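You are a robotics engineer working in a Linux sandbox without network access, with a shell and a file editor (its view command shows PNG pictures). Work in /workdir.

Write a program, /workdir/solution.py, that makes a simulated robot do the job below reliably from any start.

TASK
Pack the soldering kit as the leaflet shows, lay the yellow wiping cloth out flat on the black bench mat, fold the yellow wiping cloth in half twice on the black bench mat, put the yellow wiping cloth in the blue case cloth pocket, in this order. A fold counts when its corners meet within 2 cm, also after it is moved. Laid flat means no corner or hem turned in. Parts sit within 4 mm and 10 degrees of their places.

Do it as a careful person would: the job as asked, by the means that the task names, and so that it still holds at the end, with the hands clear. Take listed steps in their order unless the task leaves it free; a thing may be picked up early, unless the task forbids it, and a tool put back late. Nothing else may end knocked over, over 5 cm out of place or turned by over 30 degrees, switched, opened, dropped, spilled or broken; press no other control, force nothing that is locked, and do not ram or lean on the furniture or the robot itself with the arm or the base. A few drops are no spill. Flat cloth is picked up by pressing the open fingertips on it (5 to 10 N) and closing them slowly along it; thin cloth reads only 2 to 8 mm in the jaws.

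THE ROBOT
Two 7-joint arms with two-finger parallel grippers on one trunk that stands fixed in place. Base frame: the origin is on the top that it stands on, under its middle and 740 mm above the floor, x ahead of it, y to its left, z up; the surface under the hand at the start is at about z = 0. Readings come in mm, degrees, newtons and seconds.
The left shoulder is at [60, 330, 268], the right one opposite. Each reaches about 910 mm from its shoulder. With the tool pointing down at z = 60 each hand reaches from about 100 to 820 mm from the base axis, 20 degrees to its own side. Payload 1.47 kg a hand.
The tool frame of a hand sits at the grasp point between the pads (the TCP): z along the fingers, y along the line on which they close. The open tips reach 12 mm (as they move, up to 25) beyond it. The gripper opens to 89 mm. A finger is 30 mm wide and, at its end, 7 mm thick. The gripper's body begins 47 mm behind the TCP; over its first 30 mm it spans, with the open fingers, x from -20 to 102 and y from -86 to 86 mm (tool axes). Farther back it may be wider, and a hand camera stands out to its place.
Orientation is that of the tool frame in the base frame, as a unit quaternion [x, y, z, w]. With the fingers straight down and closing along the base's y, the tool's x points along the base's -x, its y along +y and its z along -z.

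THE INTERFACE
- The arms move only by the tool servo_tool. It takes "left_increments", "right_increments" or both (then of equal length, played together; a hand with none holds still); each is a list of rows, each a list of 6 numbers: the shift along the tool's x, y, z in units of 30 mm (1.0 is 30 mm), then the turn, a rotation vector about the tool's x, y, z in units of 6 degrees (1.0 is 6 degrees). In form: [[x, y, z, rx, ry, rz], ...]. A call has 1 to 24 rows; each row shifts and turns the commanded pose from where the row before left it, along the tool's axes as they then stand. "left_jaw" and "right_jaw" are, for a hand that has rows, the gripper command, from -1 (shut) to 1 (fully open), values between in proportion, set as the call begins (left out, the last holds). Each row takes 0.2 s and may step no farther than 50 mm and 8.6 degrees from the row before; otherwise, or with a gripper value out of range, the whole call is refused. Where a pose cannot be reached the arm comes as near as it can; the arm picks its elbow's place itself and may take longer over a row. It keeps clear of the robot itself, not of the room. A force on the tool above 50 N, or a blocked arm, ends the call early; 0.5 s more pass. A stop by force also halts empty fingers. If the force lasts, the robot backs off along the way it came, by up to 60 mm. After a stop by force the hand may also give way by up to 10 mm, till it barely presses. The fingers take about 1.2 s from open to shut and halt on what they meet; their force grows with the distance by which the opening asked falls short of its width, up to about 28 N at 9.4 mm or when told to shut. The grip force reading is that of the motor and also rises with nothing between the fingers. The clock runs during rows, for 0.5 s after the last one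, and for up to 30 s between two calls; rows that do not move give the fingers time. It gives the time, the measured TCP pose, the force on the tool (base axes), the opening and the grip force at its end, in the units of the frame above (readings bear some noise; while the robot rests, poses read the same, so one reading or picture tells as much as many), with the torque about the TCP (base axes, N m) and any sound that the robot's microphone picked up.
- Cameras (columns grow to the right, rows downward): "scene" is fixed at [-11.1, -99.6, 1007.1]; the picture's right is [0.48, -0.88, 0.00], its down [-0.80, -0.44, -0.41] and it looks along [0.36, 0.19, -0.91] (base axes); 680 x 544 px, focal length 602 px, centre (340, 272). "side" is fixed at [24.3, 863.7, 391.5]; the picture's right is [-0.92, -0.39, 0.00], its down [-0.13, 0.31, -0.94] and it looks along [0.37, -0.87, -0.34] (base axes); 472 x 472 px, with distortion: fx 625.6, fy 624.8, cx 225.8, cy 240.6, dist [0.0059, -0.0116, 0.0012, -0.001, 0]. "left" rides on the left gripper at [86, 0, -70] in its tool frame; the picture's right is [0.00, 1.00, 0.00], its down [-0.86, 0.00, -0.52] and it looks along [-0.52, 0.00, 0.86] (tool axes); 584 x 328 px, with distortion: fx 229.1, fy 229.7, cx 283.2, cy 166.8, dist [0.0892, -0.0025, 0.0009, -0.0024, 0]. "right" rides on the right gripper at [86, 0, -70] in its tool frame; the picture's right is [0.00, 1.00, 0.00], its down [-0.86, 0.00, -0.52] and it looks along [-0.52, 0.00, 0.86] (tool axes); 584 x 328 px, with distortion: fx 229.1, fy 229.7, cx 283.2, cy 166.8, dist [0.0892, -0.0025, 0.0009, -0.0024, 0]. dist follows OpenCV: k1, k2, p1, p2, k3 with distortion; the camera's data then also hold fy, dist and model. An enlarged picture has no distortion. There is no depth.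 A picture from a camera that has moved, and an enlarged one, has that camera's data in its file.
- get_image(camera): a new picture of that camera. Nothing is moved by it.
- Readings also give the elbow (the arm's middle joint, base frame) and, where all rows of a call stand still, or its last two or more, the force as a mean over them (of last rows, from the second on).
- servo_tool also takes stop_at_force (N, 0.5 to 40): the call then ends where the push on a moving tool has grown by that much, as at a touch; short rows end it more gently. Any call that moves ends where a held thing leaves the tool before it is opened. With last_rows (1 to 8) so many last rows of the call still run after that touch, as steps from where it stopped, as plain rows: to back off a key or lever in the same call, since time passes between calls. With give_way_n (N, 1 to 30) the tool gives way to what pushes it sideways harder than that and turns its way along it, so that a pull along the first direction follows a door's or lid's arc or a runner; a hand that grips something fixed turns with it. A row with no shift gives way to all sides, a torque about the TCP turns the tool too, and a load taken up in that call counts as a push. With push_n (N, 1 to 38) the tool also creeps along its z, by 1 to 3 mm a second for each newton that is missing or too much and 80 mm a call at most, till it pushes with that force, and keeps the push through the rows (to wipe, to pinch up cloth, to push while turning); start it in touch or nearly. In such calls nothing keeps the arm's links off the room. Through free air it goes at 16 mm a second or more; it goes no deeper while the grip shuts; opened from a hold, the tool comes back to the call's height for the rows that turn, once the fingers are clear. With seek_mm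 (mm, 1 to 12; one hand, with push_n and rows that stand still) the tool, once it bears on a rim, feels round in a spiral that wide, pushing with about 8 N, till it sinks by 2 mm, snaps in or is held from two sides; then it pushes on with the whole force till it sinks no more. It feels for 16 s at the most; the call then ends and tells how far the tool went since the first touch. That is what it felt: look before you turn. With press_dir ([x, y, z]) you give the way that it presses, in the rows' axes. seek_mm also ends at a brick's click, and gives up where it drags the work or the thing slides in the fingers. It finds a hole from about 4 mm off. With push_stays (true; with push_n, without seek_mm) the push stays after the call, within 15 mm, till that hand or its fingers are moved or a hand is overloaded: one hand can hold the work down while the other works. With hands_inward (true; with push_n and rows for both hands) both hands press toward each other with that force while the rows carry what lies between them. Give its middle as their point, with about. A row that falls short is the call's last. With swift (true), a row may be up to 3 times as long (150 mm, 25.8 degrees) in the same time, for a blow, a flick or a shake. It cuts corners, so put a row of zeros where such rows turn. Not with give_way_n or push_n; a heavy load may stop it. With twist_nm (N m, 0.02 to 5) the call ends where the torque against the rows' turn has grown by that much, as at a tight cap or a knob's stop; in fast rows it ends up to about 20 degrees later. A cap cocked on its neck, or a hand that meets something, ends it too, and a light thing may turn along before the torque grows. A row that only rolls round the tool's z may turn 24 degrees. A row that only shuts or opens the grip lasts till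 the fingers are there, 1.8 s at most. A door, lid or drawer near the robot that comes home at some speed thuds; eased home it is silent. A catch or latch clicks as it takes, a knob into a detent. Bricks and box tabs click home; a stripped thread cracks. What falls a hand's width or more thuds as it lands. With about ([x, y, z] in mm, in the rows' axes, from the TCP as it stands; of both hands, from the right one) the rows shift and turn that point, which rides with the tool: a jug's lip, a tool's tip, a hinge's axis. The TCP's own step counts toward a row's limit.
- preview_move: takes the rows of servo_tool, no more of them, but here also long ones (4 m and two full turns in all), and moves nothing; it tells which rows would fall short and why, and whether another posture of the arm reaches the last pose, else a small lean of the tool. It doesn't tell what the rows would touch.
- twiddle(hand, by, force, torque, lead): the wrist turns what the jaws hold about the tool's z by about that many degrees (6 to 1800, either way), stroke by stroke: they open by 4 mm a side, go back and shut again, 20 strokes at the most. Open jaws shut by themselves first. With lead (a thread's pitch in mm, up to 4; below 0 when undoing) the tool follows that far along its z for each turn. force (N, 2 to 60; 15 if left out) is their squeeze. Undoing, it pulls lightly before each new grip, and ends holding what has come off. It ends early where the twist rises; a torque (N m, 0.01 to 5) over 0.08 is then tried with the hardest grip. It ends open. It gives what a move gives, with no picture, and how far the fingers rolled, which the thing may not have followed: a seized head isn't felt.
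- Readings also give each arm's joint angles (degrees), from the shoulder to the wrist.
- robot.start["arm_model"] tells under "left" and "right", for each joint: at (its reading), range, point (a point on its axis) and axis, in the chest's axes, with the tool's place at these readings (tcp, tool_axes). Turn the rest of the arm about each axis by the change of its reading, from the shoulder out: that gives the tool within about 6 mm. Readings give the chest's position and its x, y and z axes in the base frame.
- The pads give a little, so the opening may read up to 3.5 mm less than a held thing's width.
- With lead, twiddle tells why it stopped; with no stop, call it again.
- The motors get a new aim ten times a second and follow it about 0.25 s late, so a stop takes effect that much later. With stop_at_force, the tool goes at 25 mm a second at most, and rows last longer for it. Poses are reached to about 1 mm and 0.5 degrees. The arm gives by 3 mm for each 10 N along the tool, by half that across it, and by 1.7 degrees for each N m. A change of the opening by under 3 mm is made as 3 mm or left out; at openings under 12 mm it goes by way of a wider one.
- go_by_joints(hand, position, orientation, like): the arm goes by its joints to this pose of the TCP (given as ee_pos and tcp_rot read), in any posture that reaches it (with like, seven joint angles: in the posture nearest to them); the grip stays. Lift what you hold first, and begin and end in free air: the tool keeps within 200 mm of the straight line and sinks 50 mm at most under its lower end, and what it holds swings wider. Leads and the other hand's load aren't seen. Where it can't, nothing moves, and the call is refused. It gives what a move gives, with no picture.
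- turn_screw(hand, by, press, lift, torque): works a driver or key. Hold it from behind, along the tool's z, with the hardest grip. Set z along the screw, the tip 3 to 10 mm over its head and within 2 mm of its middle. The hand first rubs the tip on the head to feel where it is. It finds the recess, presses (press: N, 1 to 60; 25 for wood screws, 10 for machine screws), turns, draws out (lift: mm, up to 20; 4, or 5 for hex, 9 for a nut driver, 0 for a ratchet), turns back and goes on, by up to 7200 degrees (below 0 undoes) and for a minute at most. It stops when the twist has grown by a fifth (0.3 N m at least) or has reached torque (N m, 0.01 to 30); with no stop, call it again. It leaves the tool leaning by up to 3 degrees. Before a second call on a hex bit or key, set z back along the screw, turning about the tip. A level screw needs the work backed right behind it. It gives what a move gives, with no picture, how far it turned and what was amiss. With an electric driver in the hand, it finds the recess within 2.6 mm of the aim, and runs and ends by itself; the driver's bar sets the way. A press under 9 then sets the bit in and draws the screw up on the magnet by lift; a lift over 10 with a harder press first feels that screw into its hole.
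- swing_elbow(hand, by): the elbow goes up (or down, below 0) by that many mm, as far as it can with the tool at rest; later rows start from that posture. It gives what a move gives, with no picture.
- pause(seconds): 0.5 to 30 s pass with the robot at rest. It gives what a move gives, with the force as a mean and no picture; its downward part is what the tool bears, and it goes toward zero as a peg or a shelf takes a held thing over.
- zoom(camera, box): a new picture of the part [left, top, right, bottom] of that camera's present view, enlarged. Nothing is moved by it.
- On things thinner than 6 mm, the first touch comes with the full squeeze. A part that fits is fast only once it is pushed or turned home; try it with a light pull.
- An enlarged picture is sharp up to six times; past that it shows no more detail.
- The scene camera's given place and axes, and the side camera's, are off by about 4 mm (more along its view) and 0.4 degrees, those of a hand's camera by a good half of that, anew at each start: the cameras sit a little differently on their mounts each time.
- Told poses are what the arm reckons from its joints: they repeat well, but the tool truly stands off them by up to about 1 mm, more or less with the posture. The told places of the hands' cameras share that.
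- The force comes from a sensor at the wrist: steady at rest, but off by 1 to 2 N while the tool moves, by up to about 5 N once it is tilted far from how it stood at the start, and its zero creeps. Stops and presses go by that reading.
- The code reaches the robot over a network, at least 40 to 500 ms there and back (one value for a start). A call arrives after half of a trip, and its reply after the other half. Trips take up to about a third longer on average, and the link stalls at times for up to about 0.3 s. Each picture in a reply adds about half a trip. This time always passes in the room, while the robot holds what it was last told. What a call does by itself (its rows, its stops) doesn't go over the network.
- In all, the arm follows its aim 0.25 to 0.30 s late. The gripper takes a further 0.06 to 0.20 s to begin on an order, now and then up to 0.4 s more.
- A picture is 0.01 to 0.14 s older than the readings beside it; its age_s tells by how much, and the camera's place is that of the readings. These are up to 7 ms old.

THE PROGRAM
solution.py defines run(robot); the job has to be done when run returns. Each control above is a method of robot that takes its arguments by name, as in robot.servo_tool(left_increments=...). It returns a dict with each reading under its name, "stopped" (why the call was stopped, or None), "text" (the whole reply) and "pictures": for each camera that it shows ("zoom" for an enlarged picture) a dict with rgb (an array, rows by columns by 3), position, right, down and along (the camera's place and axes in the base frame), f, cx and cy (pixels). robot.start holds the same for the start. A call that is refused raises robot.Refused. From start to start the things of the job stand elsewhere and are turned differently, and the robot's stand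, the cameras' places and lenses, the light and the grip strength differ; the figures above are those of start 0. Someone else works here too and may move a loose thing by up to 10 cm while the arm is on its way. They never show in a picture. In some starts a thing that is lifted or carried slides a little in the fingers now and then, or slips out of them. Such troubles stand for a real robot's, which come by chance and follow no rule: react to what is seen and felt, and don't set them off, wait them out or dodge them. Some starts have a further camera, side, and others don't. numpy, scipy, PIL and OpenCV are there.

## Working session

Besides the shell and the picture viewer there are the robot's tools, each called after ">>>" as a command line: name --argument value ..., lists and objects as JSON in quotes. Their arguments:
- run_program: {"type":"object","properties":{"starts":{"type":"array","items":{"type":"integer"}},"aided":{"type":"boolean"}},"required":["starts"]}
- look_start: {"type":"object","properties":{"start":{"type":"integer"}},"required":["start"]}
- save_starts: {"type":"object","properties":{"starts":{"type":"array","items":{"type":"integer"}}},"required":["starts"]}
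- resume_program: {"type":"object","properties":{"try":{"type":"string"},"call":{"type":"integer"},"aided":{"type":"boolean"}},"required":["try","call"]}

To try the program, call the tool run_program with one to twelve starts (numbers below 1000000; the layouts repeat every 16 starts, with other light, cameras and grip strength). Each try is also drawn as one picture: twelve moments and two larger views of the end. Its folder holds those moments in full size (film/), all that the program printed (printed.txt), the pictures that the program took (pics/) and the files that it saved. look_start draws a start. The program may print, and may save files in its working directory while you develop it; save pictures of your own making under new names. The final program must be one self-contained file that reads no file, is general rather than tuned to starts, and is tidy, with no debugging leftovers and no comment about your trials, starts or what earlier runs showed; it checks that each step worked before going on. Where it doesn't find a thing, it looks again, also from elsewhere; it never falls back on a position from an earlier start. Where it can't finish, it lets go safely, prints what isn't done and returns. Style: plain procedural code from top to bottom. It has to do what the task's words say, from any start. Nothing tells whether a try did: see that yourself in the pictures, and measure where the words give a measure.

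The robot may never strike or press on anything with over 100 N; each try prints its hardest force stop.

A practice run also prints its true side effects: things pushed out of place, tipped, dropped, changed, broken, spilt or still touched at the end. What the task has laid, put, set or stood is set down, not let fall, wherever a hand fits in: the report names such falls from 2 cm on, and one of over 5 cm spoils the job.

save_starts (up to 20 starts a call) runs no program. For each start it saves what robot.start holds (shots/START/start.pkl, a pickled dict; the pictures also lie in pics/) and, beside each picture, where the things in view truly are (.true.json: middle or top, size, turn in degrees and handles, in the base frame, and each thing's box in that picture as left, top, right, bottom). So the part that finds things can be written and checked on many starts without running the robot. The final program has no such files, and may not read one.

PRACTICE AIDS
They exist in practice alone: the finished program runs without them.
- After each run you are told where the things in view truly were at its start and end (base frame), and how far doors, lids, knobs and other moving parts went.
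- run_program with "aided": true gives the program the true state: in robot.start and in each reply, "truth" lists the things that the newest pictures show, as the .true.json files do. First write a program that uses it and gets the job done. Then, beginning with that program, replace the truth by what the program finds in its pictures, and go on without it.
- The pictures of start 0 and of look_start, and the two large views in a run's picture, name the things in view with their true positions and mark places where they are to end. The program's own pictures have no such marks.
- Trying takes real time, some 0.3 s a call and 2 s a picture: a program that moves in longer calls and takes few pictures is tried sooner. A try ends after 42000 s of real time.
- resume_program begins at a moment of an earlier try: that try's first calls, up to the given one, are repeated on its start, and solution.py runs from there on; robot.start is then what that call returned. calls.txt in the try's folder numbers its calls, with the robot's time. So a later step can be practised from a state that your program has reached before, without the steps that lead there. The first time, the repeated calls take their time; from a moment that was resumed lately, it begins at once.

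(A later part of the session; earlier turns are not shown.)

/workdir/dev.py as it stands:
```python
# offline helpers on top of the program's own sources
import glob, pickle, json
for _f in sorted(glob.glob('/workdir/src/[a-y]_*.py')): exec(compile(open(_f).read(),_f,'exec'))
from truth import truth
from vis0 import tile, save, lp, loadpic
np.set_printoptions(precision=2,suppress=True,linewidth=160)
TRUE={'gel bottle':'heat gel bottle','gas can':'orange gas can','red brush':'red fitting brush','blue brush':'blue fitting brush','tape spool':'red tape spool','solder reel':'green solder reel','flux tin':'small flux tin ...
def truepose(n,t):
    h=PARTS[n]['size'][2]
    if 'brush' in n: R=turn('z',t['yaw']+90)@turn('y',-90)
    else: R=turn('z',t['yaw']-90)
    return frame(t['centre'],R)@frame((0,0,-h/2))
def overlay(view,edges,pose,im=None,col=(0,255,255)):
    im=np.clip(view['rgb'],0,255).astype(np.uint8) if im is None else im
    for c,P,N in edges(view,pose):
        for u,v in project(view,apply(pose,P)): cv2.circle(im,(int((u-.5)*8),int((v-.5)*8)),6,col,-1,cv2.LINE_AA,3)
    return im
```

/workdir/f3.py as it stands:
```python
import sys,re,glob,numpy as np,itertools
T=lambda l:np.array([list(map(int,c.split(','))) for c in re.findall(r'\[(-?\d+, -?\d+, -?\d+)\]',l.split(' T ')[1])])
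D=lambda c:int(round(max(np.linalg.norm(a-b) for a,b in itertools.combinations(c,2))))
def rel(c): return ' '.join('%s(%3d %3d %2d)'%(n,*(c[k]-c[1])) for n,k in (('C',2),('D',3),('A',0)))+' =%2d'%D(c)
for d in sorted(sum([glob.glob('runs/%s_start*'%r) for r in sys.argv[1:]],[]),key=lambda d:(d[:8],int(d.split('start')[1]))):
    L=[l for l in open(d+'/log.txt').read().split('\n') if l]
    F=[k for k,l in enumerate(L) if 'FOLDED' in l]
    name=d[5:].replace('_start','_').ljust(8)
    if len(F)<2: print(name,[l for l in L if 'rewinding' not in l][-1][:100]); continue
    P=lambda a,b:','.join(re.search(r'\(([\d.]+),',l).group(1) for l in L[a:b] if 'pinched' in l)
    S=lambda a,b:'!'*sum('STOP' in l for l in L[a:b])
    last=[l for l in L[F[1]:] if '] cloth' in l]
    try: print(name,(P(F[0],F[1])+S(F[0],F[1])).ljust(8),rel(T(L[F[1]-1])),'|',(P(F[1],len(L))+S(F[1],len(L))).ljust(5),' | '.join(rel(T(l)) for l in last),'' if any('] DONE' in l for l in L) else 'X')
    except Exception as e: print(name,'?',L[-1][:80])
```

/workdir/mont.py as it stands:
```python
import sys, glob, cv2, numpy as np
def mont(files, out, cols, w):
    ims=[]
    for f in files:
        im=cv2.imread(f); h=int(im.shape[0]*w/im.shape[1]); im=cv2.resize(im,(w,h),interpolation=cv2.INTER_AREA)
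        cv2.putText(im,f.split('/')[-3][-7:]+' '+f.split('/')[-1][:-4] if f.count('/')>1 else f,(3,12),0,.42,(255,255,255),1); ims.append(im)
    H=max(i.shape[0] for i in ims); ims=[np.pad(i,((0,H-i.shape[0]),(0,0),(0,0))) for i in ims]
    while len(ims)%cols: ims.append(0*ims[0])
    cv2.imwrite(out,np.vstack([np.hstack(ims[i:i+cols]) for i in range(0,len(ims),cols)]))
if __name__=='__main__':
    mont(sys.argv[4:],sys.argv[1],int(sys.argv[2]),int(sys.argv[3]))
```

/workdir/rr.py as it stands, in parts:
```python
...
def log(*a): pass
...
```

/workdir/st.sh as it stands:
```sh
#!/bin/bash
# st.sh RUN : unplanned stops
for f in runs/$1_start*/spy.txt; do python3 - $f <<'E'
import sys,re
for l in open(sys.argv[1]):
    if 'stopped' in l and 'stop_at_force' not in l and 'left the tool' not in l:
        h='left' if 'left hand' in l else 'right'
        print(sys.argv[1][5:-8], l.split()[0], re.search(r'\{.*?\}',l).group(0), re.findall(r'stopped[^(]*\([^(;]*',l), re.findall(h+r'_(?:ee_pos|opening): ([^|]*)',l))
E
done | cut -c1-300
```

>>> run_program --starts '[1920,1937,1954,1971,1988,2005,2022,2039,2057,2074,2091,2111]' --aided true

```text
start 1920: the program ran to its end; ended at 711 s after 383 calls; force stops 1, the hardest at 50 N; side effects: none; picture: runs/048_start1920/film.png
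truly, at the start (base frame, mm): orange gas can middle [416.0, -84.0, 55.0], turned -84.0 degrees; heat gel bottle middle [418.0, 152.0, 40.0], turned -45.0 degrees; red fitting brush middle [262.0, 80.0, 13.0], turned -93.0 degrees; blue fitting brush middle [235.0, 25.0, 13.0], turned -85.0 degrees; small flux tin middle [388.0, 42.0, 18.0], turned 101.0 degrees; green solder reel middle [335.0, 143.0, 23.0], turned 116.0 degrees; red tape spool middle [408.0, -26.0, 14.0], turned -177.0 degrees; brown abrasive block middle [288.0, -53.0, 15.0], turned -81.0 degrees; small olive box middle [221.0, 144.0, 16.0], turned 37.0 degrees; yellow wiping cloth middle [309.0, -221.0, 6.0], its own corners [[175.0, -148.0, 3.0], [167.0, -327.0, 1.0], [441.0, -354.0, 1.0], [446.0, -120.0, 4.0]], 64% lying open; black bench mat top [322.0, 0.0, 2.0], turned 90.0 degrees; blue case cloth pocket top [431.0, 330.0, 4.0], turned 90.0 degrees; soldering kit leaflet middle [595.0, -10.0, 133.0], turned -90.0 degrees; blue soldering case middle [345.0, 330.0, 19.0], turned -90.0 degrees; yellow pipe tail middle [363.0, -386.0, 49.0], turned 90.0 degrees; blue pipe tail middle [311.0, -386.0, 49.0], turned 90.0 degrees
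truly, at the end (base frame, mm): orange gas can middle [315.0, 405.0, 57.0], turned -83.0 degrees; heat gel bottle middle [314.0, 343.0, 42.0], turned -46.0 degrees; red fitting brush middle [315.0, 291.0, 64.0], turned 179.0 degrees; blue fitting brush middle [314.0, 248.0, 64.0], turned 177.0 degrees; small flux tin middle [253.0, 401.0, 20.0], turned 102.0 degrees; green solder reel middle [253.0, 326.0, 25.0], turned 116.0 degrees; red tape spool middle [254.0, 257.0, 16.0], turned -149.0 degrees; brown abrasive block middle [196.0, 378.0, 17.0], turned -90.0 degrees; small olive box middle [196.0, 276.0, 18.0], turned 90.0 degrees; yellow wiping cloth middle [428.0, 333.0, 10.0], its own corners [[374.0, 422.0, 5.0], [372.0, 418.0, 7.0], [379.0, 422.0, 13.0], [373.0, 393.0, 5.0]], 26% lying open; black bench mat top [322.0, 0.0, 2.0], turned 90.0 degrees; blue case cloth pocket top [431.0, 330.0, 4.0], turned 90.0 degrees; manifold leaflet middle [509.0, -670.0, 133.0], turned -90.0 degrees; blue pipe tail middle [311.0, -386.0, 49.0], turned 90.0 degrees; yellow pipe tail middle [363.0, -386.0, 49.0], turned 90.0 degrees; push-fit stop end middle [182.0, -606.0, 15.0], turned 90.0 degrees

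start 1937: the program ran to its end; ended at 660 s after 398 calls; force stops 0; side effects: none; picture: runs/048_start1937/film.png
truly, at the start (base frame, mm): orange gas can middle [440.0, -15.0, 55.0], turned 139.0 degrees; heat gel bottle middle [247.0, -41.0, 40.0], turned -171.0 degrees; red fitting brush middle [275.0, 75.0, 13.0], turned -90.0 degrees; blue fitting brush middle [287.0, 25.0, 13.0], turned -93.0 degrees; small flux tin middle [424.0, 114.0, 18.0], turned -41.0 degrees; green solder reel middle [228.0, 134.0, 23.0], turned 167.0 degrees; red tape spool middle [327.0, 138.0, 14.0], turned 10.0 degrees; brown abrasive block middle [147.0, 41.0, 15.0], turned 78.0 degrees; small olive box middle [148.0, 140.0, 16.0], turned -98.0 degrees; yellow wiping cloth middle [303.0, -232.0, 9.0], its own corners [[169.0, -156.0, 3.0], [162.0, -336.0, 1.0], [434.0, -363.0, 1.0], [440.0, -128.0, 3.0]], 64% lying open; black bench mat top [323.0, 0.0, 2.0], turned 90.0 degrees; blue case cloth pocket top [431.0, 330.0, 4.0], turned 90.0 degrees; soldering kit leaflet middle [595.0, -10.0, 133.0], turned -90.0 degrees; blue soldering case middle [345.0, 330.0, 19.0], turned -90.0 degrees; yellow pipe tail middle [363.0, -386.0, 49.0], turned 90.0 degrees; blue pipe tail middle [311.0, -386.0, 49.0], turned 90.0 degrees
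truly, at the end (base frame, mm): orange gas can middle [315.0, 404.0, 57.0], turned 137.0 degrees; heat gel bottle middle [315.0, 343.0, 42.0], turned -171.0 degrees; red fitting brush middle [315.0, 291.0, 64.0], turned 180.0 degrees; blue fitting brush middle [316.0, 247.0, 64.0], turned 115.0 degrees; small flux tin middle [253.0, 402.0, 20.0], turned -41.0 degrees; green solder reel middle [252.0, 325.0, 25.0], turned 167.0 degrees; red tape spool middle [252.0, 257.0, 16.0], turned 11.0 degrees; brown abrasive block middle [196.0, 378.0, 17.0], turned 89.0 degrees; small olive box middle [196.0, 275.0, 18.0], turned -89.0 degrees; yellow wiping cloth middle [436.0, 339.0, 10.0], its own corners [[368.0, 431.0, 6.0], [377.0, 306.0, 16.0], [378.0, 303.0, 14.0], [380.0, 427.0, 5.0]], 26% lying open; black bench mat top [323.0, 0.0, 2.0], turned 90.0 degrees; blue case cloth pocket top [432.0, 330.0, 4.0], turned 90.0 degrees; manifold leaflet middle [509.0, -670.0, 133.0], turned -90.0 degrees; push-fit stop end middle [194.0, -553.0, 15.0], turned 90.0 degrees; blue pipe tail middle [311.0, -386.0, 49.0], turned 90.0 degrees; yellow pipe tail middle [363.0, -386.0, 49.0], turned 90.0 degrees

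start 1954: the program ran to its end; ended at 628 s after 408 calls; force stops 0; side effects: none; picture: runs/048_start1954/film.png
truly, at the start (base frame, mm): orange gas can middle [353.0, -46.0, 55.0], turned 63.0 degrees; heat gel bottle middle [300.0, 157.0, 40.0], turned 151.0 degrees; red fitting brush middle [269.0, 68.0, 13.0], turned -103.0 degrees; blue fitting brush middle [240.0, -13.0, 13.0], turned -92.0 degrees; small flux tin middle [386.0, 68.0, 18.0], turned -91.0 degrees; green solder reel middle [393.0, 159.0, 23.0], turned 167.0 degrees; red tape spool middle [424.0, -3.0, 14.0], turned -36.0 degrees; brown abrasive block middle [174.0, -62.0, 15.0], turned -7.0 degrees; small olive box middle [197.0, 145.0, 16.0], turned -27.0 degrees; yellow wiping cloth middle [309.0, -221.0, 6.0], its own corners [[175.0, -148.0, 3.0], [168.0, -327.0, 1.0], [441.0, -354.0, 1.0], [446.0, -119.0, 4.0]], 64% lying open; black bench mat top [322.0, 0.0, 2.0], turned 90.0 degrees; blue case cloth pocket top [431.0, 330.0, 4.0], turned 90.0 degrees; soldering kit leaflet middle [595.0, -10.0, 133.0], turned -90.0 degrees; yellow pipe tail middle [363.0, -386.0, 49.0], turned 90.0 degrees; blue pipe tail middle [311.0, -386.0, 49.0], turned 90.0 degrees; blue soldering case middle [345.0, 330.0, 19.0], turned -90.0 degrees
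truly, at the end (base frame, mm): orange gas can middle [314.0, 405.0, 57.0], turned 74.0 degrees; heat gel bottle middle [316.0, 344.0, 42.0], turned 150.0 degrees; red fitting brush middle [314.0, 292.0, 64.0], turned 178.0 degrees; blue fitting brush middle [314.0, 247.0, 64.0], turned 178.0 degrees; small flux tin middle [253.0, 400.0, 20.0], turned -96.0 degrees; green solder reel middle [252.0, 327.0, 25.0], turned 168.0 degrees; red tape spool middle [253.0, 257.0, 16.0], turned -23.0 degrees; brown abrasive block middle [196.0, 377.0, 17.0], turned -90.0 degrees; small olive box middle [197.0, 276.0, 18.0], turned -90.0 degrees; yellow wiping cloth middle [438.0, 327.0, 10.0], its own corners [[377.0, 433.0, 5.0], [373.0, 286.0, 20.0], [383.0, 277.0, 24.0], [384.0, 422.0, 5.0]], 26% lying open; black bench mat top [322.0, 0.0, 2.0], turned 90.0 degrees; blue case cloth pocket top [431.0, 330.0, 4.0], turned 90.0 degrees; manifold leaflet middle [509.0, -670.0, 133.0], turned -90.0 degrees; new cartridge middle [205.0, 665.0, 30.0], turned 90.0 degrees; pressure reducer leaflet middle [468.0, 805.0, 133.0], turned -90.0 degrees; push-fit stop end middle [194.0, -553.0, 15.0], turned 90.0 degrees

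start 1971: the program ran to its end; ended at 602 s after 423 calls; force stops 0; side effects: none; picture: runs/048_start1971/film.png
truly, at the start (base frame, mm): orange gas can middle [390.0, 125.0, 55.0], turned 40.0 degrees; heat gel bottle middle [376.0, 191.0, 40.0], turned 178.0 degrees; red fitting brush middle [274.0, 161.0, 13.0], turned -105.0 degrees; blue fitting brush middle [271.0, 101.0, 13.0], turned -94.0 degrees; small flux tin middle [361.0, 23.0, 18.0], turned -59.0 degrees; green solder reel middle [417.0, 264.0, 23.0], turned 90.0 degrees; red tape spool middle [172.0, 187.0, 14.0], turned -177.0 degrees; brown abrasive block middle [213.0, 31.0, 15.0], turned -50.0 degrees; small olive box middle [217.0, 251.0, 16.0], turned -154.0 degrees; yellow wiping cloth middle [256.0, -123.0, 10.0], its own corners [[124.0, -45.0, 1.0], [117.0, -227.0, 1.0], [390.0, -250.0, 1.0], [392.0, -16.0, 3.0]], 64% lying open; black bench mat top [323.0, 100.0, 2.0], turned 90.0 degrees; blue case cloth pocket top [431.0, 430.0, 4.0], turned 90.0 degrees; soldering kit leaflet middle [595.0, 90.0, 133.0], turned -90.0 degrees; blue soldering case middle [345.0, 430.0, 19.0], turned -90.0 degrees; yellow pipe tail middle [363.0, -286.0, 49.0], turned 90.0 degrees; blue pipe tail middle [311.0, -286.0, 49.0], turned 90.0 degrees
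truly, at the end (base frame, mm): orange gas can middle [315.0, 504.0, 57.0], turned 41.0 degrees; heat gel bottle middle [315.0, 442.0, 42.0], turned 179.0 degrees; red fitting brush middle [315.0, 391.0, 64.0], turned -180.0 degrees; blue fitting brush middle [315.0, 348.0, 64.0], turned 180.0 degrees; small flux tin middle [252.0, 499.0, 20.0], turned -58.0 degrees; green solder reel middle [252.0, 426.0, 25.0], turned 90.0 degrees; red tape spool middle [253.0, 357.0, 16.0], turned -116.0 degrees; brown abrasive block middle [196.0, 477.0, 17.0], turned -90.0 degrees; small olive box middle [195.0, 375.0, 18.0], turned -90.0 degrees; yellow wiping cloth middle [430.0, 422.0, 13.0], its own corners [[355.0, 502.0, 17.0], [401.0, 501.0, 26.0], [363.0, 392.0, 10.0], [368.0, 517.0, 5.0]], 30% lying open; black bench mat top [323.0, 100.0, 2.0], turned 90.0 degrees; blue case cloth pocket top [432.0, 430.0, 4.0], turned 90.0 degrees; manifold leaflet middle [509.0, -570.0, 133.0], turned -90.0 degrees; yellow valve handle middle [188.0, -610.0, 10.0], turned -99.0 degrees; blue soldering case middle [345.0, 430.0, 19.0], turned -90.0 degrees; white pipe liner middle [311.0, -334.0, 17.0], turned 90.0 degrees

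start 1988: the program ran to its end; ended at 615 s after 394 calls; force stops 1, the hardest at 54 N; side effects: none; picture: runs/048_start1988/film.png
truly, at the start (base frame, mm): orange gas can middle [437.0, 115.0, 55.0], turned 47.0 degrees; heat gel bottle middle [234.0, 137.0, 40.0], turned 13.0 degrees; red fitting brush middle [278.0, 68.0, 13.0], turned -98.0 degrees; blue fitting brush middle [273.0, 4.0, 13.0], turned -80.0 degrees; small flux tin middle [424.0, -73.0, 18.0], turned 137.0 degrees; green solder reel middle [349.0, 143.0, 23.0], turned -91.0 degrees; red tape spool middle [253.0, -90.0, 14.0], turned -122.0 degrees; brown abrasive block middle [158.0, 26.0, 15.0], turned -56.0 degrees; small olive box middle [383.0, 38.0, 16.0], turned 100.0 degrees; yellow wiping cloth middle [309.0, -221.0, 6.0], its own corners [[175.0, -148.0, 3.0], [168.0, -327.0, 1.0], [441.0, -354.0, 1.0], [446.0, -119.0, 4.0]], 64% lying open; black bench mat top [322.0, 0.0, 2.0], turned 90.0 degrees; blue case cloth pocket top [431.0, 330.0, 4.0], turned 90.0 degrees; yellow pipe tail middle [363.0, -386.0, 49.0], turned 90.0 degrees; soldering kit leaflet middle [595.0, -10.0, 133.0], turned -90.0 degrees; blue pipe tail middle [311.0, -386.0, 49.0], turned 90.0 degrees; red pipe tail middle [259.0, -386.0, 49.0], turned 90.0 degrees
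truly, at the end (base frame, mm): orange gas can middle [315.0, 404.0, 57.0], turned 48.0 degrees; heat gel bottle middle [315.0, 342.0, 42.0], turned 13.0 degrees; red fitting brush middle [316.0, 292.0, 64.0], turned 179.0 degrees; blue fitting brush middle [314.0, 248.0, 64.0], turned -161.0 degrees; small flux tin middle [253.0, 400.0, 20.0], turned 130.0 degrees; green solder reel middle [253.0, 326.0, 25.0], turned -90.0 degrees; red tape spool middle [253.0, 257.0, 16.0], turned -122.0 degrees; brown abrasive block middle [195.0, 377.0, 17.0], turned -90.0 degrees; small olive box middle [196.0, 274.0, 18.0], turned 90.0 degrees; yellow wiping cloth middle [433.0, 349.0, 12.0], its own corners [[371.0, 432.0, 5.0], [370.0, 420.0, 12.0], [371.0, 418.0, 21.0], [384.0, 429.0, 5.0]], 25% lying open; black bench mat top [322.0, 0.0, 2.0], turned 90.0 degrees; blue case cloth pocket top [431.0, 330.0, 4.0], turned 90.0 degrees; manifold leaflet middle [509.0, -670.0, 133.0], turned -90.0 degrees; new cartridge middle [205.0, 665.0, 30.0], turned 90.0 degrees; pressure reducer leaflet middle [468.0, 805.0, 133.0], turned -90.0 degrees; blue pipe tail middle [311.0, -386.0, 49.0], turned 90.0 degrees

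start 2005: the program ran to its end; ended at 604 s after 358 calls; force stops 0; side effects: none; picture: runs/048_start2005/film.png
truly, at the start (base frame, mm): orange gas can middle [145.0, -132.0, 54.0], turned -35.0 degrees; heat gel bottle middle [379.0, -120.0, 40.0], turned -20.0 degrees; red fitting brush middle [277.0, -82.0, 13.0], turned -87.0 degrees; blue fitting brush middle [264.0, -140.0, 13.0], turned -88.0 degrees; small flux tin middle [361.0, -231.0, 18.0], turned -56.0 degrees; green solder reel middle [396.0, -11.0, 23.0], turned 60.0 degrees; red tape spool middle [308.0, -7.0, 14.0], turned 142.0 degrees; brown abrasive block middle [266.0, -235.0, 15.0], turned 95.0 degrees; small olive box middle [193.0, 25.0, 16.0], turned -14.0 degrees; yellow wiping cloth middle [297.0, -385.0, 9.0], its own corners [[164.0, -305.0, 3.0], [154.0, -486.0, 1.0], [426.0, -516.0, 1.0], [434.0, -282.0, 3.0]], 64% lying open; black bench mat top [323.0, -150.0, 2.0], turned 90.0 degrees; blue case cloth pocket top [431.0, 180.0, 4.0], turned 90.0 degrees; yellow pipe tail middle [363.0, -536.0, 49.0], turned 90.0 degrees; blue pipe tail middle [311.0, -536.0, 49.0], turned 90.0 degrees; white pipe liner middle [363.0, -584.0, 17.0], turned 90.0 degrees; red pipe tail middle [259.0, -536.0, 49.0], turned 90.0 degrees
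truly, at the end (base frame, mm): orange gas can middle [314.0, 255.0, 57.0], turned -35.0 degrees; heat gel bottle middle [315.0, 193.0, 42.0], turned -21.0 degrees; red fitting brush middle [315.0, 143.0, 64.0], turned -179.0 degrees; blue fitting brush middle [316.0, 99.0, 64.0], turned -179.0 degrees; small flux tin middle [253.0, 251.0, 20.0], turned -56.0 degrees; green solder reel middle [254.0, 176.0, 25.0], turned 60.0 degrees; red tape spool middle [253.0, 107.0, 16.0], turned 141.0 degrees; brown abrasive block middle [196.0, 228.0, 17.0], turned 90.0 degrees; small olive box middle [196.0, 125.0, 18.0], turned -90.0 degrees; yellow wiping cloth middle [411.0, 102.0, 15.0], its own corners [[317.0, 19.0, 3.0], [380.0, 263.0, 5.0], [382.0, 262.0, 7.0], [320.0, 1.0, 3.0]], 44% lying open; black bench mat top [323.0, -150.0, 2.0], turned 90.0 degrees; blue case cloth pocket top [431.0, 180.0, 4.0], turned 90.0 degrees; pressure reducer leaflet middle [468.0, 655.0, 133.0], turned -90.0 degrees; blue pipe tail middle [311.0, -536.0, 49.0], turned 90.0 degrees; yellow pipe tail middle [363.0, -536.0, 49.0], turned 90.0 degrees; red pipe tail middle [259.0, -536.0, 49.0], turned 90.0 degrees
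Not done: the cloth is not in the pocket

start 2022: the program ran to its end; ended at 608 s after 361 calls; force stops 1, the hardest at 61 N; side effects: none; picture: runs/048_start2022/film.png
truly, at the start (base frame, mm): orange gas can middle [426.0, -42.0, 55.0], turned -14.0 degrees; heat gel bottle middle [400.0, 42.0, 40.0], turned 58.0 degrees; red fitting brush middle [299.0, 78.0, 13.0], turned -91.0 degrees; blue fitting brush middle [295.0, 28.0, 13.0], turned -90.0 degrees; small flux tin middle [338.0, -61.0, 18.0], turned -90.0 degrees; green solder reel middle [388.0, 146.0, 23.0], turned -134.0 degrees; red tape spool middle [233.0, -70.0, 14.0], turned 8.0 degrees; brown abrasive block middle [169.0, -12.0, 15.0], turned 106.0 degrees; small olive box middle [293.0, 140.0, 16.0], turned -148.0 degrees; yellow wiping cloth middle [309.0, -221.0, 6.0], its own corners [[175.0, -148.0, 3.0], [168.0, -327.0, 1.0], [441.0, -354.0, 1.0], [446.0, -119.0, 4.0]], 64% lying open; black bench mat top [322.0, 0.0, 2.0], turned 90.0 degrees; blue case cloth pocket top [431.0, 330.0, 4.0], turned 90.0 degrees; soldering kit leaflet middle [595.0, -10.0, 133.0], turned -90.0 degrees; yellow pipe tail middle [363.0, -386.0, 49.0], turned 90.0 degrees; blue pipe tail middle [311.0, -386.0, 49.0], turned 90.0 degrees; red pipe tail middle [259.0, -386.0, 49.0], turned 90.0 degrees
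truly, at the end (base frame, mm): orange gas can middle [315.0, 405.0, 57.0], turned -14.0 degrees; heat gel bottle middle [315.0, 344.0, 42.0], turned 57.0 degrees; red fitting brush middle [314.0, 293.0, 64.0], turned -179.0 degrees; blue fitting brush middle [314.0, 248.0, 64.0], turned -179.0 degrees; small flux tin middle [252.0, 401.0, 20.0], turned -91.0 degrees; green solder reel middle [253.0, 327.0, 25.0], turned -134.0 degrees; red tape spool middle [252.0, 258.0, 16.0], turned 24.0 degrees; brown abrasive block middle [196.0, 380.0, 17.0], turned 90.0 degrees; small olive box middle [197.0, 277.0, 18.0], turned -90.0 degrees; yellow wiping cloth middle [375.0, 98.0, 7.0], its own corners [[312.0, 175.0, 3.0], [308.0, 190.0, 3.0], [315.0, 188.0, 7.0], [320.0, 164.0, 3.0]], 27% lying open; black bench mat top [322.0, 0.0, 2.0], turned 90.0 degrees; blue case cloth pocket top [431.0, 331.0, 4.0], turned 90.0 degrees; manifold leaflet middle [509.0, -670.0, 133.0], turned -90.0 degrees; new cartridge middle [205.0, 665.0, 30.0], turned 90.0 degrees; blue pipe tail middle [311.0, -386.0, 49.0], turned 90.0 degrees; yellow pipe tail middle [363.0, -386.0, 49.0], turned 90.0 degrees
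Not done: row 1 steps farther than a row can; nothing moved

start 2039: the program ran to its end; ended at 473 s after 260 calls; force stops 0; side effects: none; picture: runs/048_start2039/film.png
truly, at the start (base frame, mm): orange gas can middle [412.0, 37.0, 55.0], turned 143.0 degrees; heat gel bottle middle [316.0, 139.0, 40.0], turned -6.0 degrees; red fitting brush middle [275.0, 75.0, 13.0], turned -90.0 degrees; blue fitting brush middle [299.0, 27.0, 13.0], turned -87.0 degrees; small flux tin middle [343.0, -44.0, 18.0], turned 78.0 degrees; green solder reel middle [194.0, 127.0, 23.0], turned 86.0 degrees; red tape spool middle [417.0, 113.0, 14.0], turned -161.0 degrees; brown abrasive block middle [213.0, -64.0, 15.0], turned -103.0 degrees; small olive box middle [252.0, 148.0, 16.0], turned -88.0 degrees; yellow wiping cloth middle [321.0, -236.0, 10.0], its own corners [[188.0, -158.0, 3.0], [180.0, -338.0, 1.0], [453.0, -365.0, 1.0], [459.0, -132.0, 3.0]], 64% lying open; black bench mat top [322.0, 0.0, 2.0], turned 90.0 degrees; blue case cloth pocket top [431.0, 330.0, 4.0], turned 90.0 degrees; soldering kit leaflet middle [595.0, -10.0, 133.0], turned -90.0 degrees; yellow pipe tail middle [363.0, -386.0, 49.0], turned 90.0 degrees; blue pipe tail middle [311.0, -386.0, 49.0], turned 90.0 degrees; red pipe tail middle [259.0, -386.0, 49.0], turned 90.0 degrees
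truly, at the end (base frame, mm): orange gas can middle [315.0, 405.0, 57.0], turned 145.0 degrees; heat gel bottle middle [315.0, 344.0, 42.0], turned -6.0 degrees; red fitting brush middle [346.0, 62.0, 13.0], turned -92.0 degrees; blue fitting brush middle [299.0, 27.0, 13.0], turned -87.0 degrees; small flux tin middle [343.0, -44.0, 18.0], turned 78.0 degrees; green solder reel middle [194.0, 127.0, 23.0], turned 86.0 degrees; red tape spool middle [278.0, -89.0, 14.0], turned -162.0 degrees; brown abrasive block middle [213.0, -64.0, 15.0], turned -103.0 degrees; small olive box middle [382.0, 121.0, 16.0], turned -90.0 degrees; yellow wiping cloth middle [321.0, -236.0, 10.0], its own corners [[188.0, -158.0, 3.0], [180.0, -338.0, 1.0], [453.0, -365.0, 1.0], [459.0, -132.0, 3.0]], 64% lying open; black bench mat top [322.0, 0.0, 2.0], turned 90.0 degrees; blue case cloth pocket top [431.0, 330.0, 4.0], turned 90.0 degrees; manifold leaflet middle [509.0, -670.0, 133.0], turned -90.0 degrees; new cartridge middle [205.0, 665.0, 30.0], turned 90.0 degrees; pressure reducer leaflet middle [468.0, 805.0, 133.0], turned -90.0 degrees; push-fit stop end middle [194.0, -553.0, 15.0], turned 90.0 degrees
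Not done: the red brush is not packed

start 2057: the program ran to its end; ended at 634 s after 389 calls; force stops 1, the hardest at 57 N; side effects: none; picture: runs/048_start2057/film.png
truly, at the start (base frame, mm): orange gas can middle [422.0, 76.0, 55.0], turned -108.0 degrees; heat gel bottle middle [442.0, 143.0, 40.0], turned -30.0 degrees; red fitting brush middle [272.0, 73.0, 13.0], turned -88.0 degrees; blue fitting brush middle [283.0, 17.0, 13.0], turned -102.0 degrees; small flux tin middle [434.0, -56.0, 18.0], turned -84.0 degrees; green solder reel middle [345.0, 158.0, 23.0], turned -143.0 degrees; red tape spool middle [342.0, -101.0, 14.0], turned 2.0 degrees; brown abrasive block middle [157.0, -32.0, 15.0], turned 14.0 degrees; small olive box middle [204.0, 136.0, 16.0], turned -97.0 degrees; yellow wiping cloth middle [309.0, -221.0, 6.0], its own corners [[175.0, -148.0, 3.0], [168.0, -327.0, 1.0], [441.0, -354.0, 1.0], [446.0, -119.0, 4.0]], 64% lying open; black bench mat top [322.0, 0.0, 2.0], turned 90.0 degrees; blue case cloth pocket top [431.0, 330.0, 4.0], turned 90.0 degrees; soldering kit leaflet middle [595.0, -10.0, 133.0], turned -90.0 degrees; blue soldering case middle [345.0, 330.0, 19.0], turned -90.0 degrees; yellow pipe tail middle [363.0, -386.0, 49.0], turned 90.0 degrees; blue pipe tail middle [311.0, -386.0, 49.0], turned 90.0 degrees
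truly, at the end (base frame, mm): orange gas can middle [314.0, 404.0, 57.0], turned -108.0 degrees; heat gel bottle middle [315.0, 343.0, 42.0], turned -31.0 degrees; red fitting brush middle [315.0, 293.0, 64.0], turned -179.0 degrees; blue fitting brush middle [315.0, 248.0, 64.0], turned 158.0 degrees; small flux tin middle [252.0, 401.0, 20.0], turned -84.0 degrees; green solder reel middle [253.0, 327.0, 25.0], turned -143.0 degrees; red tape spool middle [253.0, 257.0, 16.0], turned 17.0 degrees; brown abrasive block middle [197.0, 377.0, 17.0], turned 90.0 degrees; small olive box middle [196.0, 275.0, 18.0], turned -90.0 degrees; yellow wiping cloth middle [430.0, 261.0, 22.0], its own corners [[423.0, 281.0, 5.0], [367.0, 402.0, 8.0], [366.0, 388.0, 10.0], [338.0, 154.0, 3.0]], 37% lying open; black bench mat top [322.0, 0.0, 2.0], turned 90.0 degrees; blue case cloth pocket top [431.0, 330.0, 4.0], turned 90.0 degrees; manifold leaflet middle [509.0, -670.0, 133.0], turned -90.0 degrees; blue pipe tail middle [311.0, -386.0, 49.0], turned 90.0 degrees; yellow pipe tail middle [363.0, -386.0, 49.0], turned 90.0 degrees; pressure reducer leaflet middle [468.0, 805.0, 133.0], turned -90.0 degrees
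Not done: the cloth is not in the pocket

start 2074: the program ran to its end; ended at 624 s after 388 calls; force stops 1, the hardest at 50 N; side effects: none; picture: runs/048_start2074/film.png
truly, at the start (base frame, mm): orange gas can middle [400.0, 23.0, 55.0], turned 100.0 degrees; heat gel bottle middle [413.0, 119.0, 40.0], turned 48.0 degrees; red fitting brush middle [272.0, 64.0, 13.0], turned -105.0 degrees; blue fitting brush middle [273.0, -33.0, 13.0], turned -107.0 degrees; small flux tin middle [423.0, -58.0, 18.0], turned -27.0 degrees; green solder reel middle [290.0, 146.0, 23.0], turned 38.0 degrees; red tape spool middle [149.0, 45.0, 14.0], turned -128.0 degrees; brown abrasive block middle [146.0, -36.0, 15.0], turned 162.0 degrees; small olive box middle [182.0, 160.0, 16.0], turned 69.0 degrees; yellow wiping cloth middle [309.0, -221.0, 6.0], its own corners [[175.0, -148.0, 3.0], [168.0, -327.0, 1.0], [441.0, -354.0, 1.0], [446.0, -119.0, 4.0]], 64% lying open; black bench mat top [322.0, 0.0, 2.0], turned 90.0 degrees; blue case cloth pocket top [431.0, 330.0, 4.0], turned 90.0 degrees; soldering kit leaflet middle [595.0, -10.0, 133.0], turned -90.0 degrees; blue soldering case middle [345.0, 330.0, 19.0], turned -90.0 degrees; yellow pipe tail middle [363.0, -386.0, 49.0], turned 90.0 degrees; blue pipe tail middle [311.0, -386.0, 49.0], turned 90.0 degrees
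truly, at the end (base frame, mm): orange gas can middle [315.0, 405.0, 57.0], turned 100.0 degrees; heat gel bottle middle [314.0, 343.0, 42.0], turned 48.0 degrees; red fitting brush middle [315.0, 293.0, 64.0], turned -180.0 degrees; blue fitting brush middle [314.0, 248.0, 64.0], turned -180.0 degrees; small flux tin middle [253.0, 400.0, 20.0], turned -28.0 degrees; green solder reel middle [253.0, 326.0, 25.0], turned 38.0 degrees; red tape spool middle [251.0, 257.0, 16.0], turned -130.0 degrees; brown abrasive block middle [195.0, 377.0, 17.0], turned 90.0 degrees; small olive box middle [196.0, 275.0, 18.0], turned 90.0 degrees; yellow wiping cloth middle [435.0, 344.0, 10.0], its own corners [[371.0, 431.0, 5.0], [375.0, 342.0, 26.0], [372.0, 337.0, 15.0], [381.0, 430.0, 5.0]], 25% lying open; black bench mat top [322.0, 0.0, 2.0], turned 90.0 degrees; blue case cloth pocket top [431.0, 330.0, 4.0], turned 90.0 degrees; manifold leaflet middle [509.0, -670.0, 133.0], turned -90.0 degrees; pressure reducer leaflet middle [468.0, 805.0, 133.0], turned -90.0 degrees; blue pipe tail middle [311.0, -386.0, 49.0], turned 90.0 degrees; yellow pipe tail middle [363.0, -386.0, 49.0], turned 90.0 degrees

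start 2091: the program ran to its end; ended at 542 s after 350 calls; force stops 1, the hardest at 55 N; side effects: none; picture: runs/048_start2091/film.png
truly, at the start (base frame, mm): orange gas can middle [417.0, -236.0, 55.0], turned -126.0 degrees; heat gel bottle middle [177.0, -150.0, 40.0], turned 168.0 degrees; red fitting brush middle [275.0, -120.0, 13.0], turned -89.0 degrees; blue fitting brush middle [278.0, -178.0, 13.0], turned -83.0 degrees; small flux tin middle [385.0, -162.0, 18.0], turned 90.0 degrees; green solder reel middle [430.0, -90.0, 23.0], turned 159.0 degrees; red tape spool middle [346.0, -257.0, 14.0], turned 71.0 degrees; brown abrasive block middle [208.0, -238.0, 15.0], turned 170.0 degrees; small olive box middle [268.0, -49.0, 16.0], turned -135.0 degrees; yellow wiping cloth middle [309.0, -421.0, 6.0], its own corners [[175.0, -348.0, 3.0], [168.0, -527.0, 1.0], [441.0, -554.0, 1.0], [446.0, -319.0, 4.0]], 64% lying open; black bench mat top [323.0, -200.0, 2.0], turned 90.0 degrees; blue case cloth pocket top [431.0, 130.0, 4.0], turned 90.0 degrees; yellow pipe tail middle [363.0, -586.0, 49.0], turned 90.0 degrees; blue pipe tail middle [311.0, -586.0, 49.0], turned 90.0 degrees; red pipe tail middle [259.0, -586.0, 49.0], turned 90.0 degrees; white pipe liner middle [363.0, -634.0, 17.0], turned 90.0 degrees
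truly, at the end (base frame, mm): orange gas can middle [320.0, 186.0, 57.0], turned -127.0 degrees; heat gel bottle middle [321.0, 126.0, 42.0], turned 168.0 degrees; red fitting brush middle [320.0, 75.0, 64.0], turned 179.0 degrees; blue fitting brush middle [320.0, 31.0, 64.0], turned 179.0 degrees; small flux tin middle [261.0, 184.0, 20.0], turned 89.0 degrees; green solder reel middle [258.0, 110.0, 25.0], turned 159.0 degrees; red tape spool middle [257.0, 42.0, 16.0], turned 72.0 degrees; brown abrasive block middle [202.0, 163.0, 17.0], turned 89.0 degrees; small olive box middle [200.0, 59.0, 18.0], turned -91.0 degrees; yellow wiping cloth middle [367.0, -113.0, 9.0], its own corners [[305.0, -37.0, 7.0], [358.0, 1.0, 1.0], [304.0, -149.0, 5.0], [310.0, -41.0, 3.0]], 29% lying open; black bench mat top [323.0, -200.0, 2.0], turned 90.0 degrees; blue case cloth pocket top [437.0, 111.0, 4.0], turned 89.0 degrees; pressure reducer leaflet middle [468.0, 605.0, 133.0], turned -90.0 degrees; blue pipe tail middle [311.0, -586.0, 49.0], turned 90.0 degrees; yellow pipe tail middle [363.0, -586.0, 49.0], turned 90.0 degrees; red pipe tail middle [259.0, -586.0, 49.0], turned 90.0 degrees
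Not done: the cloth is not in the pocket

start 2111: the program ran to its end; ended at 614 s after 388 calls; force stops 0; side effects: none; picture: runs/048_start2111/film.png
truly, at the start (base frame, mm): orange gas can middle [439.0, -145.0, 55.0], turned 21.0 degrees; heat gel bottle middle [458.0, 14.0, 40.0], turned 153.0 degrees; red fitting brush middle [272.0, -26.0, 13.0], turned -97.0 degrees; blue fitting brush middle [237.0, -79.0, 13.0], turned -85.0 degrees; small flux tin middle [353.0, -159.0, 18.0], turned -89.0 degrees; green solder reel middle [388.0, -37.0, 23.0], turned -59.0 degrees; red tape spool middle [203.0, 37.0, 14.0], turned -10.0 degrees; brown abrasive block middle [301.0, 50.0, 15.0], turned -175.0 degrees; small olive box middle [260.0, -192.0, 16.0], turned -12.0 degrees; yellow wiping cloth middle [309.0, -321.0, 6.0], its own corners [[175.0, -248.0, 3.0], [168.0, -427.0, 1.0], [441.0, -454.0, 1.0], [446.0, -219.0, 4.0]], 64% lying open; black bench mat top [323.0, -100.0, 2.0], turned 90.0 degrees; blue case cloth pocket top [431.0, 230.0, 4.0], turned 90.0 degrees; yellow pipe tail middle [363.0, -486.0, 49.0], turned 90.0 degrees; blue pipe tail middle [311.0, -486.0, 49.0], turned 90.0 degrees; red pipe tail middle [259.0, -486.0, 49.0], turned 90.0 degrees; green pipe tail middle [207.0, -486.0, 49.0], turned 90.0 degrees
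truly, at the end (base frame, mm): orange gas can middle [315.0, 305.0, 57.0], turned 22.0 degrees; heat gel bottle middle [315.0, 244.0, 42.0], turned 151.0 degrees; red fitting brush middle [315.0, 192.0, 64.0], turned -180.0 degrees; blue fitting brush middle [315.0, 148.0, 64.0], turned 180.0 degrees; small flux tin middle [255.0, 302.0, 20.0], turned -89.0 degrees; green solder reel middle [253.0, 227.0, 25.0], turned -59.0 degrees; red tape spool middle [253.0, 159.0, 16.0], turned -10.0 degrees; brown abrasive block middle [196.0, 279.0, 17.0], turned 90.0 degrees; small olive box middle [197.0, 174.0, 18.0], turned -90.0 degrees; yellow wiping cloth middle [434.0, 245.0, 11.0], its own corners [[361.0, 315.0, 8.0], [364.0, 327.0, 9.0], [373.0, 303.0, 19.0], [379.0, 319.0, 5.0]], 26% lying open; black bench mat top [323.0, -100.0, 2.0], turned 90.0 degrees; blue case cloth pocket top [431.0, 230.0, 4.0], turned 90.0 degrees; pressure reducer leaflet middle [468.0, 705.0, 133.0], turned -90.0 degrees; blue pipe tail middle [311.0, -486.0, 49.0], turned 90.0 degrees; yellow pipe tail middle [363.0, -486.0, 49.0], turned 90.0 degrees; red pipe tail middle [259.0, -486.0, 49.0], turned 90.0 degrees
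```

```bash
cd /workdir; cp -r src bak/src_048; python3 f3.py 048; python3 f1.py 048 | cut -c1-8,18-30,60-72,99-; ./st.sh 048 | cut -c1-150
```

```text
048_1920 3.1      C( 18   5 -2) D(-17 -13 -17) A(  0   6 -6) =42 | 5.3   C(  7   4  6) D(  1 -25 -2) A(  2   4 -2) =31 
048_1937 4.5      C( -1 -15  2) D(  5  -3 -5) A( -2   0 -4) =16 | 5.6   C(  1  -3 -2) D(  3 121 -11) A( -9 125 -10) =129 
048_1954 10.4     C(  4  -5  4) D(  7   5 -4) A(  3  12 -3) =18 | 4.7!  C( 10  -9  4) D( 11 136 -15) A(  4 147 -15) =157 
048_1971 31.5,9.5 C(-69 -141 -19) D(-17  34 -30) A(-28  14 -28) =183 | 5.5   C(-38 -109 -16) D(-33  16 -21) A(-46   1 -9) =125 
048_1988 4.1!     C(  2  -9  2) D(  4  -9 -9) A( -6 -12 -7) =15 | 8.8   C(  1  -2  9) D( 14   9 -7) A(  1  12 -7) =23 
048_2005 5.3      C(  0  -8  3) D(  7  -3 -6) A(  4   2 -1) =12 | 11.6  C(  2  -1  2) D(-60 -262 -2) A(-63 -244 -2) =269 X
048_2022 3.1!     C(  7  -2  5) D( 13 -20 -1) A(  5 -10  0) =24 | !      X
048_2039 [1348 466.4 #258] NOT DONE the red brush is not packed
048_2057 4.0!     C( -3 -18  9) D(  9 -14 -1) A(-11 -21 -1) =24 | 3.2   C( -1 -14  2) D(-29 -248 -5) A( 56 -121 -3) =250 X
048_2074 0.0,9.2! C(  2 -11  5) D( 10   0 -13) A(  4   3 -9) =23 | 7.2   C( -3  -5 -11) D(  6  88 -21) A( -4  89 -21) =95 
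048_2091 8.8      C(-54 -165  4) D(-48 -57  2) A(-53 -53  6) =174 |       C(-54 -150  4) D(-48 -42  2) A(-53 -38  6) =159 X
048_2111 7.5      C( 18 -18 -2) D(  4  -5 -8) A( -1  -2 -4) =26 | 5.6   C(  9 -24 10) D( 15  -8 -4) A( -3 -12 -1) =28 
048_19202 y 19.0 o0 4x132.9 y 20.5 2.4| AD [19 20 15] BC [-7 18  0] 118 133 
048_19372 y 19.9 o0 4x134.9 y 20.3 2.4| AD [-4  6  2] BC [-5  9  2] 138 135 
048_19540 y 22.4 o0 4x138.3 y 22.1 2.3| AD [-4  8  1] BC [-4 11  1] 139 136 
048_19719 y 22.8 o0 4x130.4 y 17.3 2.5| AD [-6 -4  3] BC [-8  3 15] 141 130 
048_19888 y 22.0 o0 4x133.7 y 21.5 2.4| AD [-4  6  5] BC [-4  8  1] 138 136 
048_20056 y 22.2 o0 4x134.3 y 20.3 2.4| AD [-3  5  6] BC [-3  7  2] 138 137 
048_20221 y 19.4 o0 4x136.5 y 22.9 2.4| AD [-5 11  2] BC [-5 11  1] 137 136 
048_20572 y 20.3 o0 4x135.6 y 19.4 2.4| AD [-13   2   6] BC [-4  9  2] 127 137 
048_20748 y 22.7 o0 4x134.6 y 19.4 2.3| AD [-5  4  3] BC [-5  8  2] 139 135 
048_20915 y 22.8 o0 4x134.5 y 19.9 2.3| AD [-5  4  5] BC [-3  4  1] 138 138 
048_21111 y 22.4 o0 4x135.9 y 19.4 2.3| AD [-5  3  5] BC [-5  7  1] 137 137 
048_start1920 #322 {'left_increments': 3, 'push_n': 10, 'left_jaw': -1.0} ['stopped in row 3 (left hand): the force on the tool passed its limit at 50
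048_start1988 #356 {'right_increments': 3, 'push_n': 8, 'right_jaw': -1.0} ['stopped in row 3 (right hand): the force on the tool passed its limit at 
048_start2022 #356 {'left_increments': 1, 'push_n': 8, 'left_jaw': -0.5514606741573034} ['stopped in row 1 (left hand): the force on the tool passed i
048_start2057 #348 {'right_increments': 1, 'push_n': 8, 'right_jaw': -0.40314606741573034} ['stopped in row 1 (right hand): the force on the tool pass
048_start2074 #352 {'right_increments': 3, 'push_n': 8, 'right_jaw': -1.0} ['stopped in row 3 (right hand): the force on the tool passed its limit at 
048_start2091 #342 {'left_increments': 2} ['stopped in row 2 (left hand): the force on the tool passed its limit at 55 N '] ['[353.3, -11.3, 59.0] ', 
```

```bash
cd /workdir
cat > t60.py <<'E'
import sys,glob,re
from mont import mont
run=sys.argv[1]; keys=sys.argv[2].split(','); out=[]
import rr
for s in sys.argv[3:]:
    d='runs/%s_start%s'%(run,s)
    L=open(d+'/log.txt').read().split('\n')
    calls=[l for l in open(d+'/spy.txt') if re.match(r'#\d+ (get_image|zoom)',l)]
    nums=[int(l.split()[0][1:]) for l in calls]
    import os
    pics=sorted(glob.glob(d+'/pics/*.png'),key=lambda f:int(os.path.basename(f).split('_')[0]))
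    pics=[p for p in pics if not os.path.basename(p).startswith('000')][-len(nums):]
    for k in keys:
        name,idx=(k.split(':')+['-1'])[:2]
        ls=[l for l in L if re.search(r'\] +'+name+r'\b',l)]
        try:
            n=int(re.search(r'#(\d+)',ls[int(idx)]).group(1)); out.append(pics[max(i for i,m in enumerate(nums) if m<=n)])
        except Exception: out.append(pics[0])
mont(out,'v/m.png',int(os.environ.get('C',len(keys))),int(os.environ.get('W',330)))
E
python3 t60.py 048 FOLDED:1,lifted:0,in:0,cloth 1937 1954 2005 2057 2074; sed -i "s/name+r'\\\\b'/name+r' (T|\\\\[)'/" t60.py; python3 t60.py 048 FOLDED:1,lifted:0,in:0,cloth 1937 1954 2005 2057 2074; for s in 1937 1954 2005 2057 2074; do grep -A9 FOLDED runs/048_start$s/log.txt | tail -10 | grep 'lifted\| in T' | cut -c18-130; done
```

```text
   lifted T [[-18, 131, 22], [-16, 137, 55], [-18, 128, 46], [-11, 127, 17]] 0.24
   in T [[47, 370, 31], [50, 368, 64], [49, 356, 54], [56, 369, 25]] 0.19
   lifted T [[1, 151, 18], [-13, 152, 32], [-17, 141, 43], [3, 148, 16]] 0.23
   in T [[61, 377, 34], [47, 338, 59], [60, 330, 66], [62, 375, 32]] 0.19
   lifted T [[-6, 153, 15], [-8, 155, 17], [-9, 152, 17], [-1, 148, 3]] 0.24
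   in T [[-6, 168, 3], [63, 403, 32], [66, 401, 36], [-3, 150, 3]] 0.4
   lifted T [[-22, 149, 8], [5, 162, 21], [-18, 144, 43], [-1, 152, 3]] 0.25
   in T [[99, 281, 5], [65, 393, 34], [44, 361, 51], [14, 154, 3]] 0.34
   lifted T [[-8, 142, 33], [-9, 134, 56], [-18, 120, 59], [10, 145, 16]] 0.23
   in T [[58, 381, 46], [55, 370, 65], [48, 342, 63], [69, 388, 28]] 0.19
```

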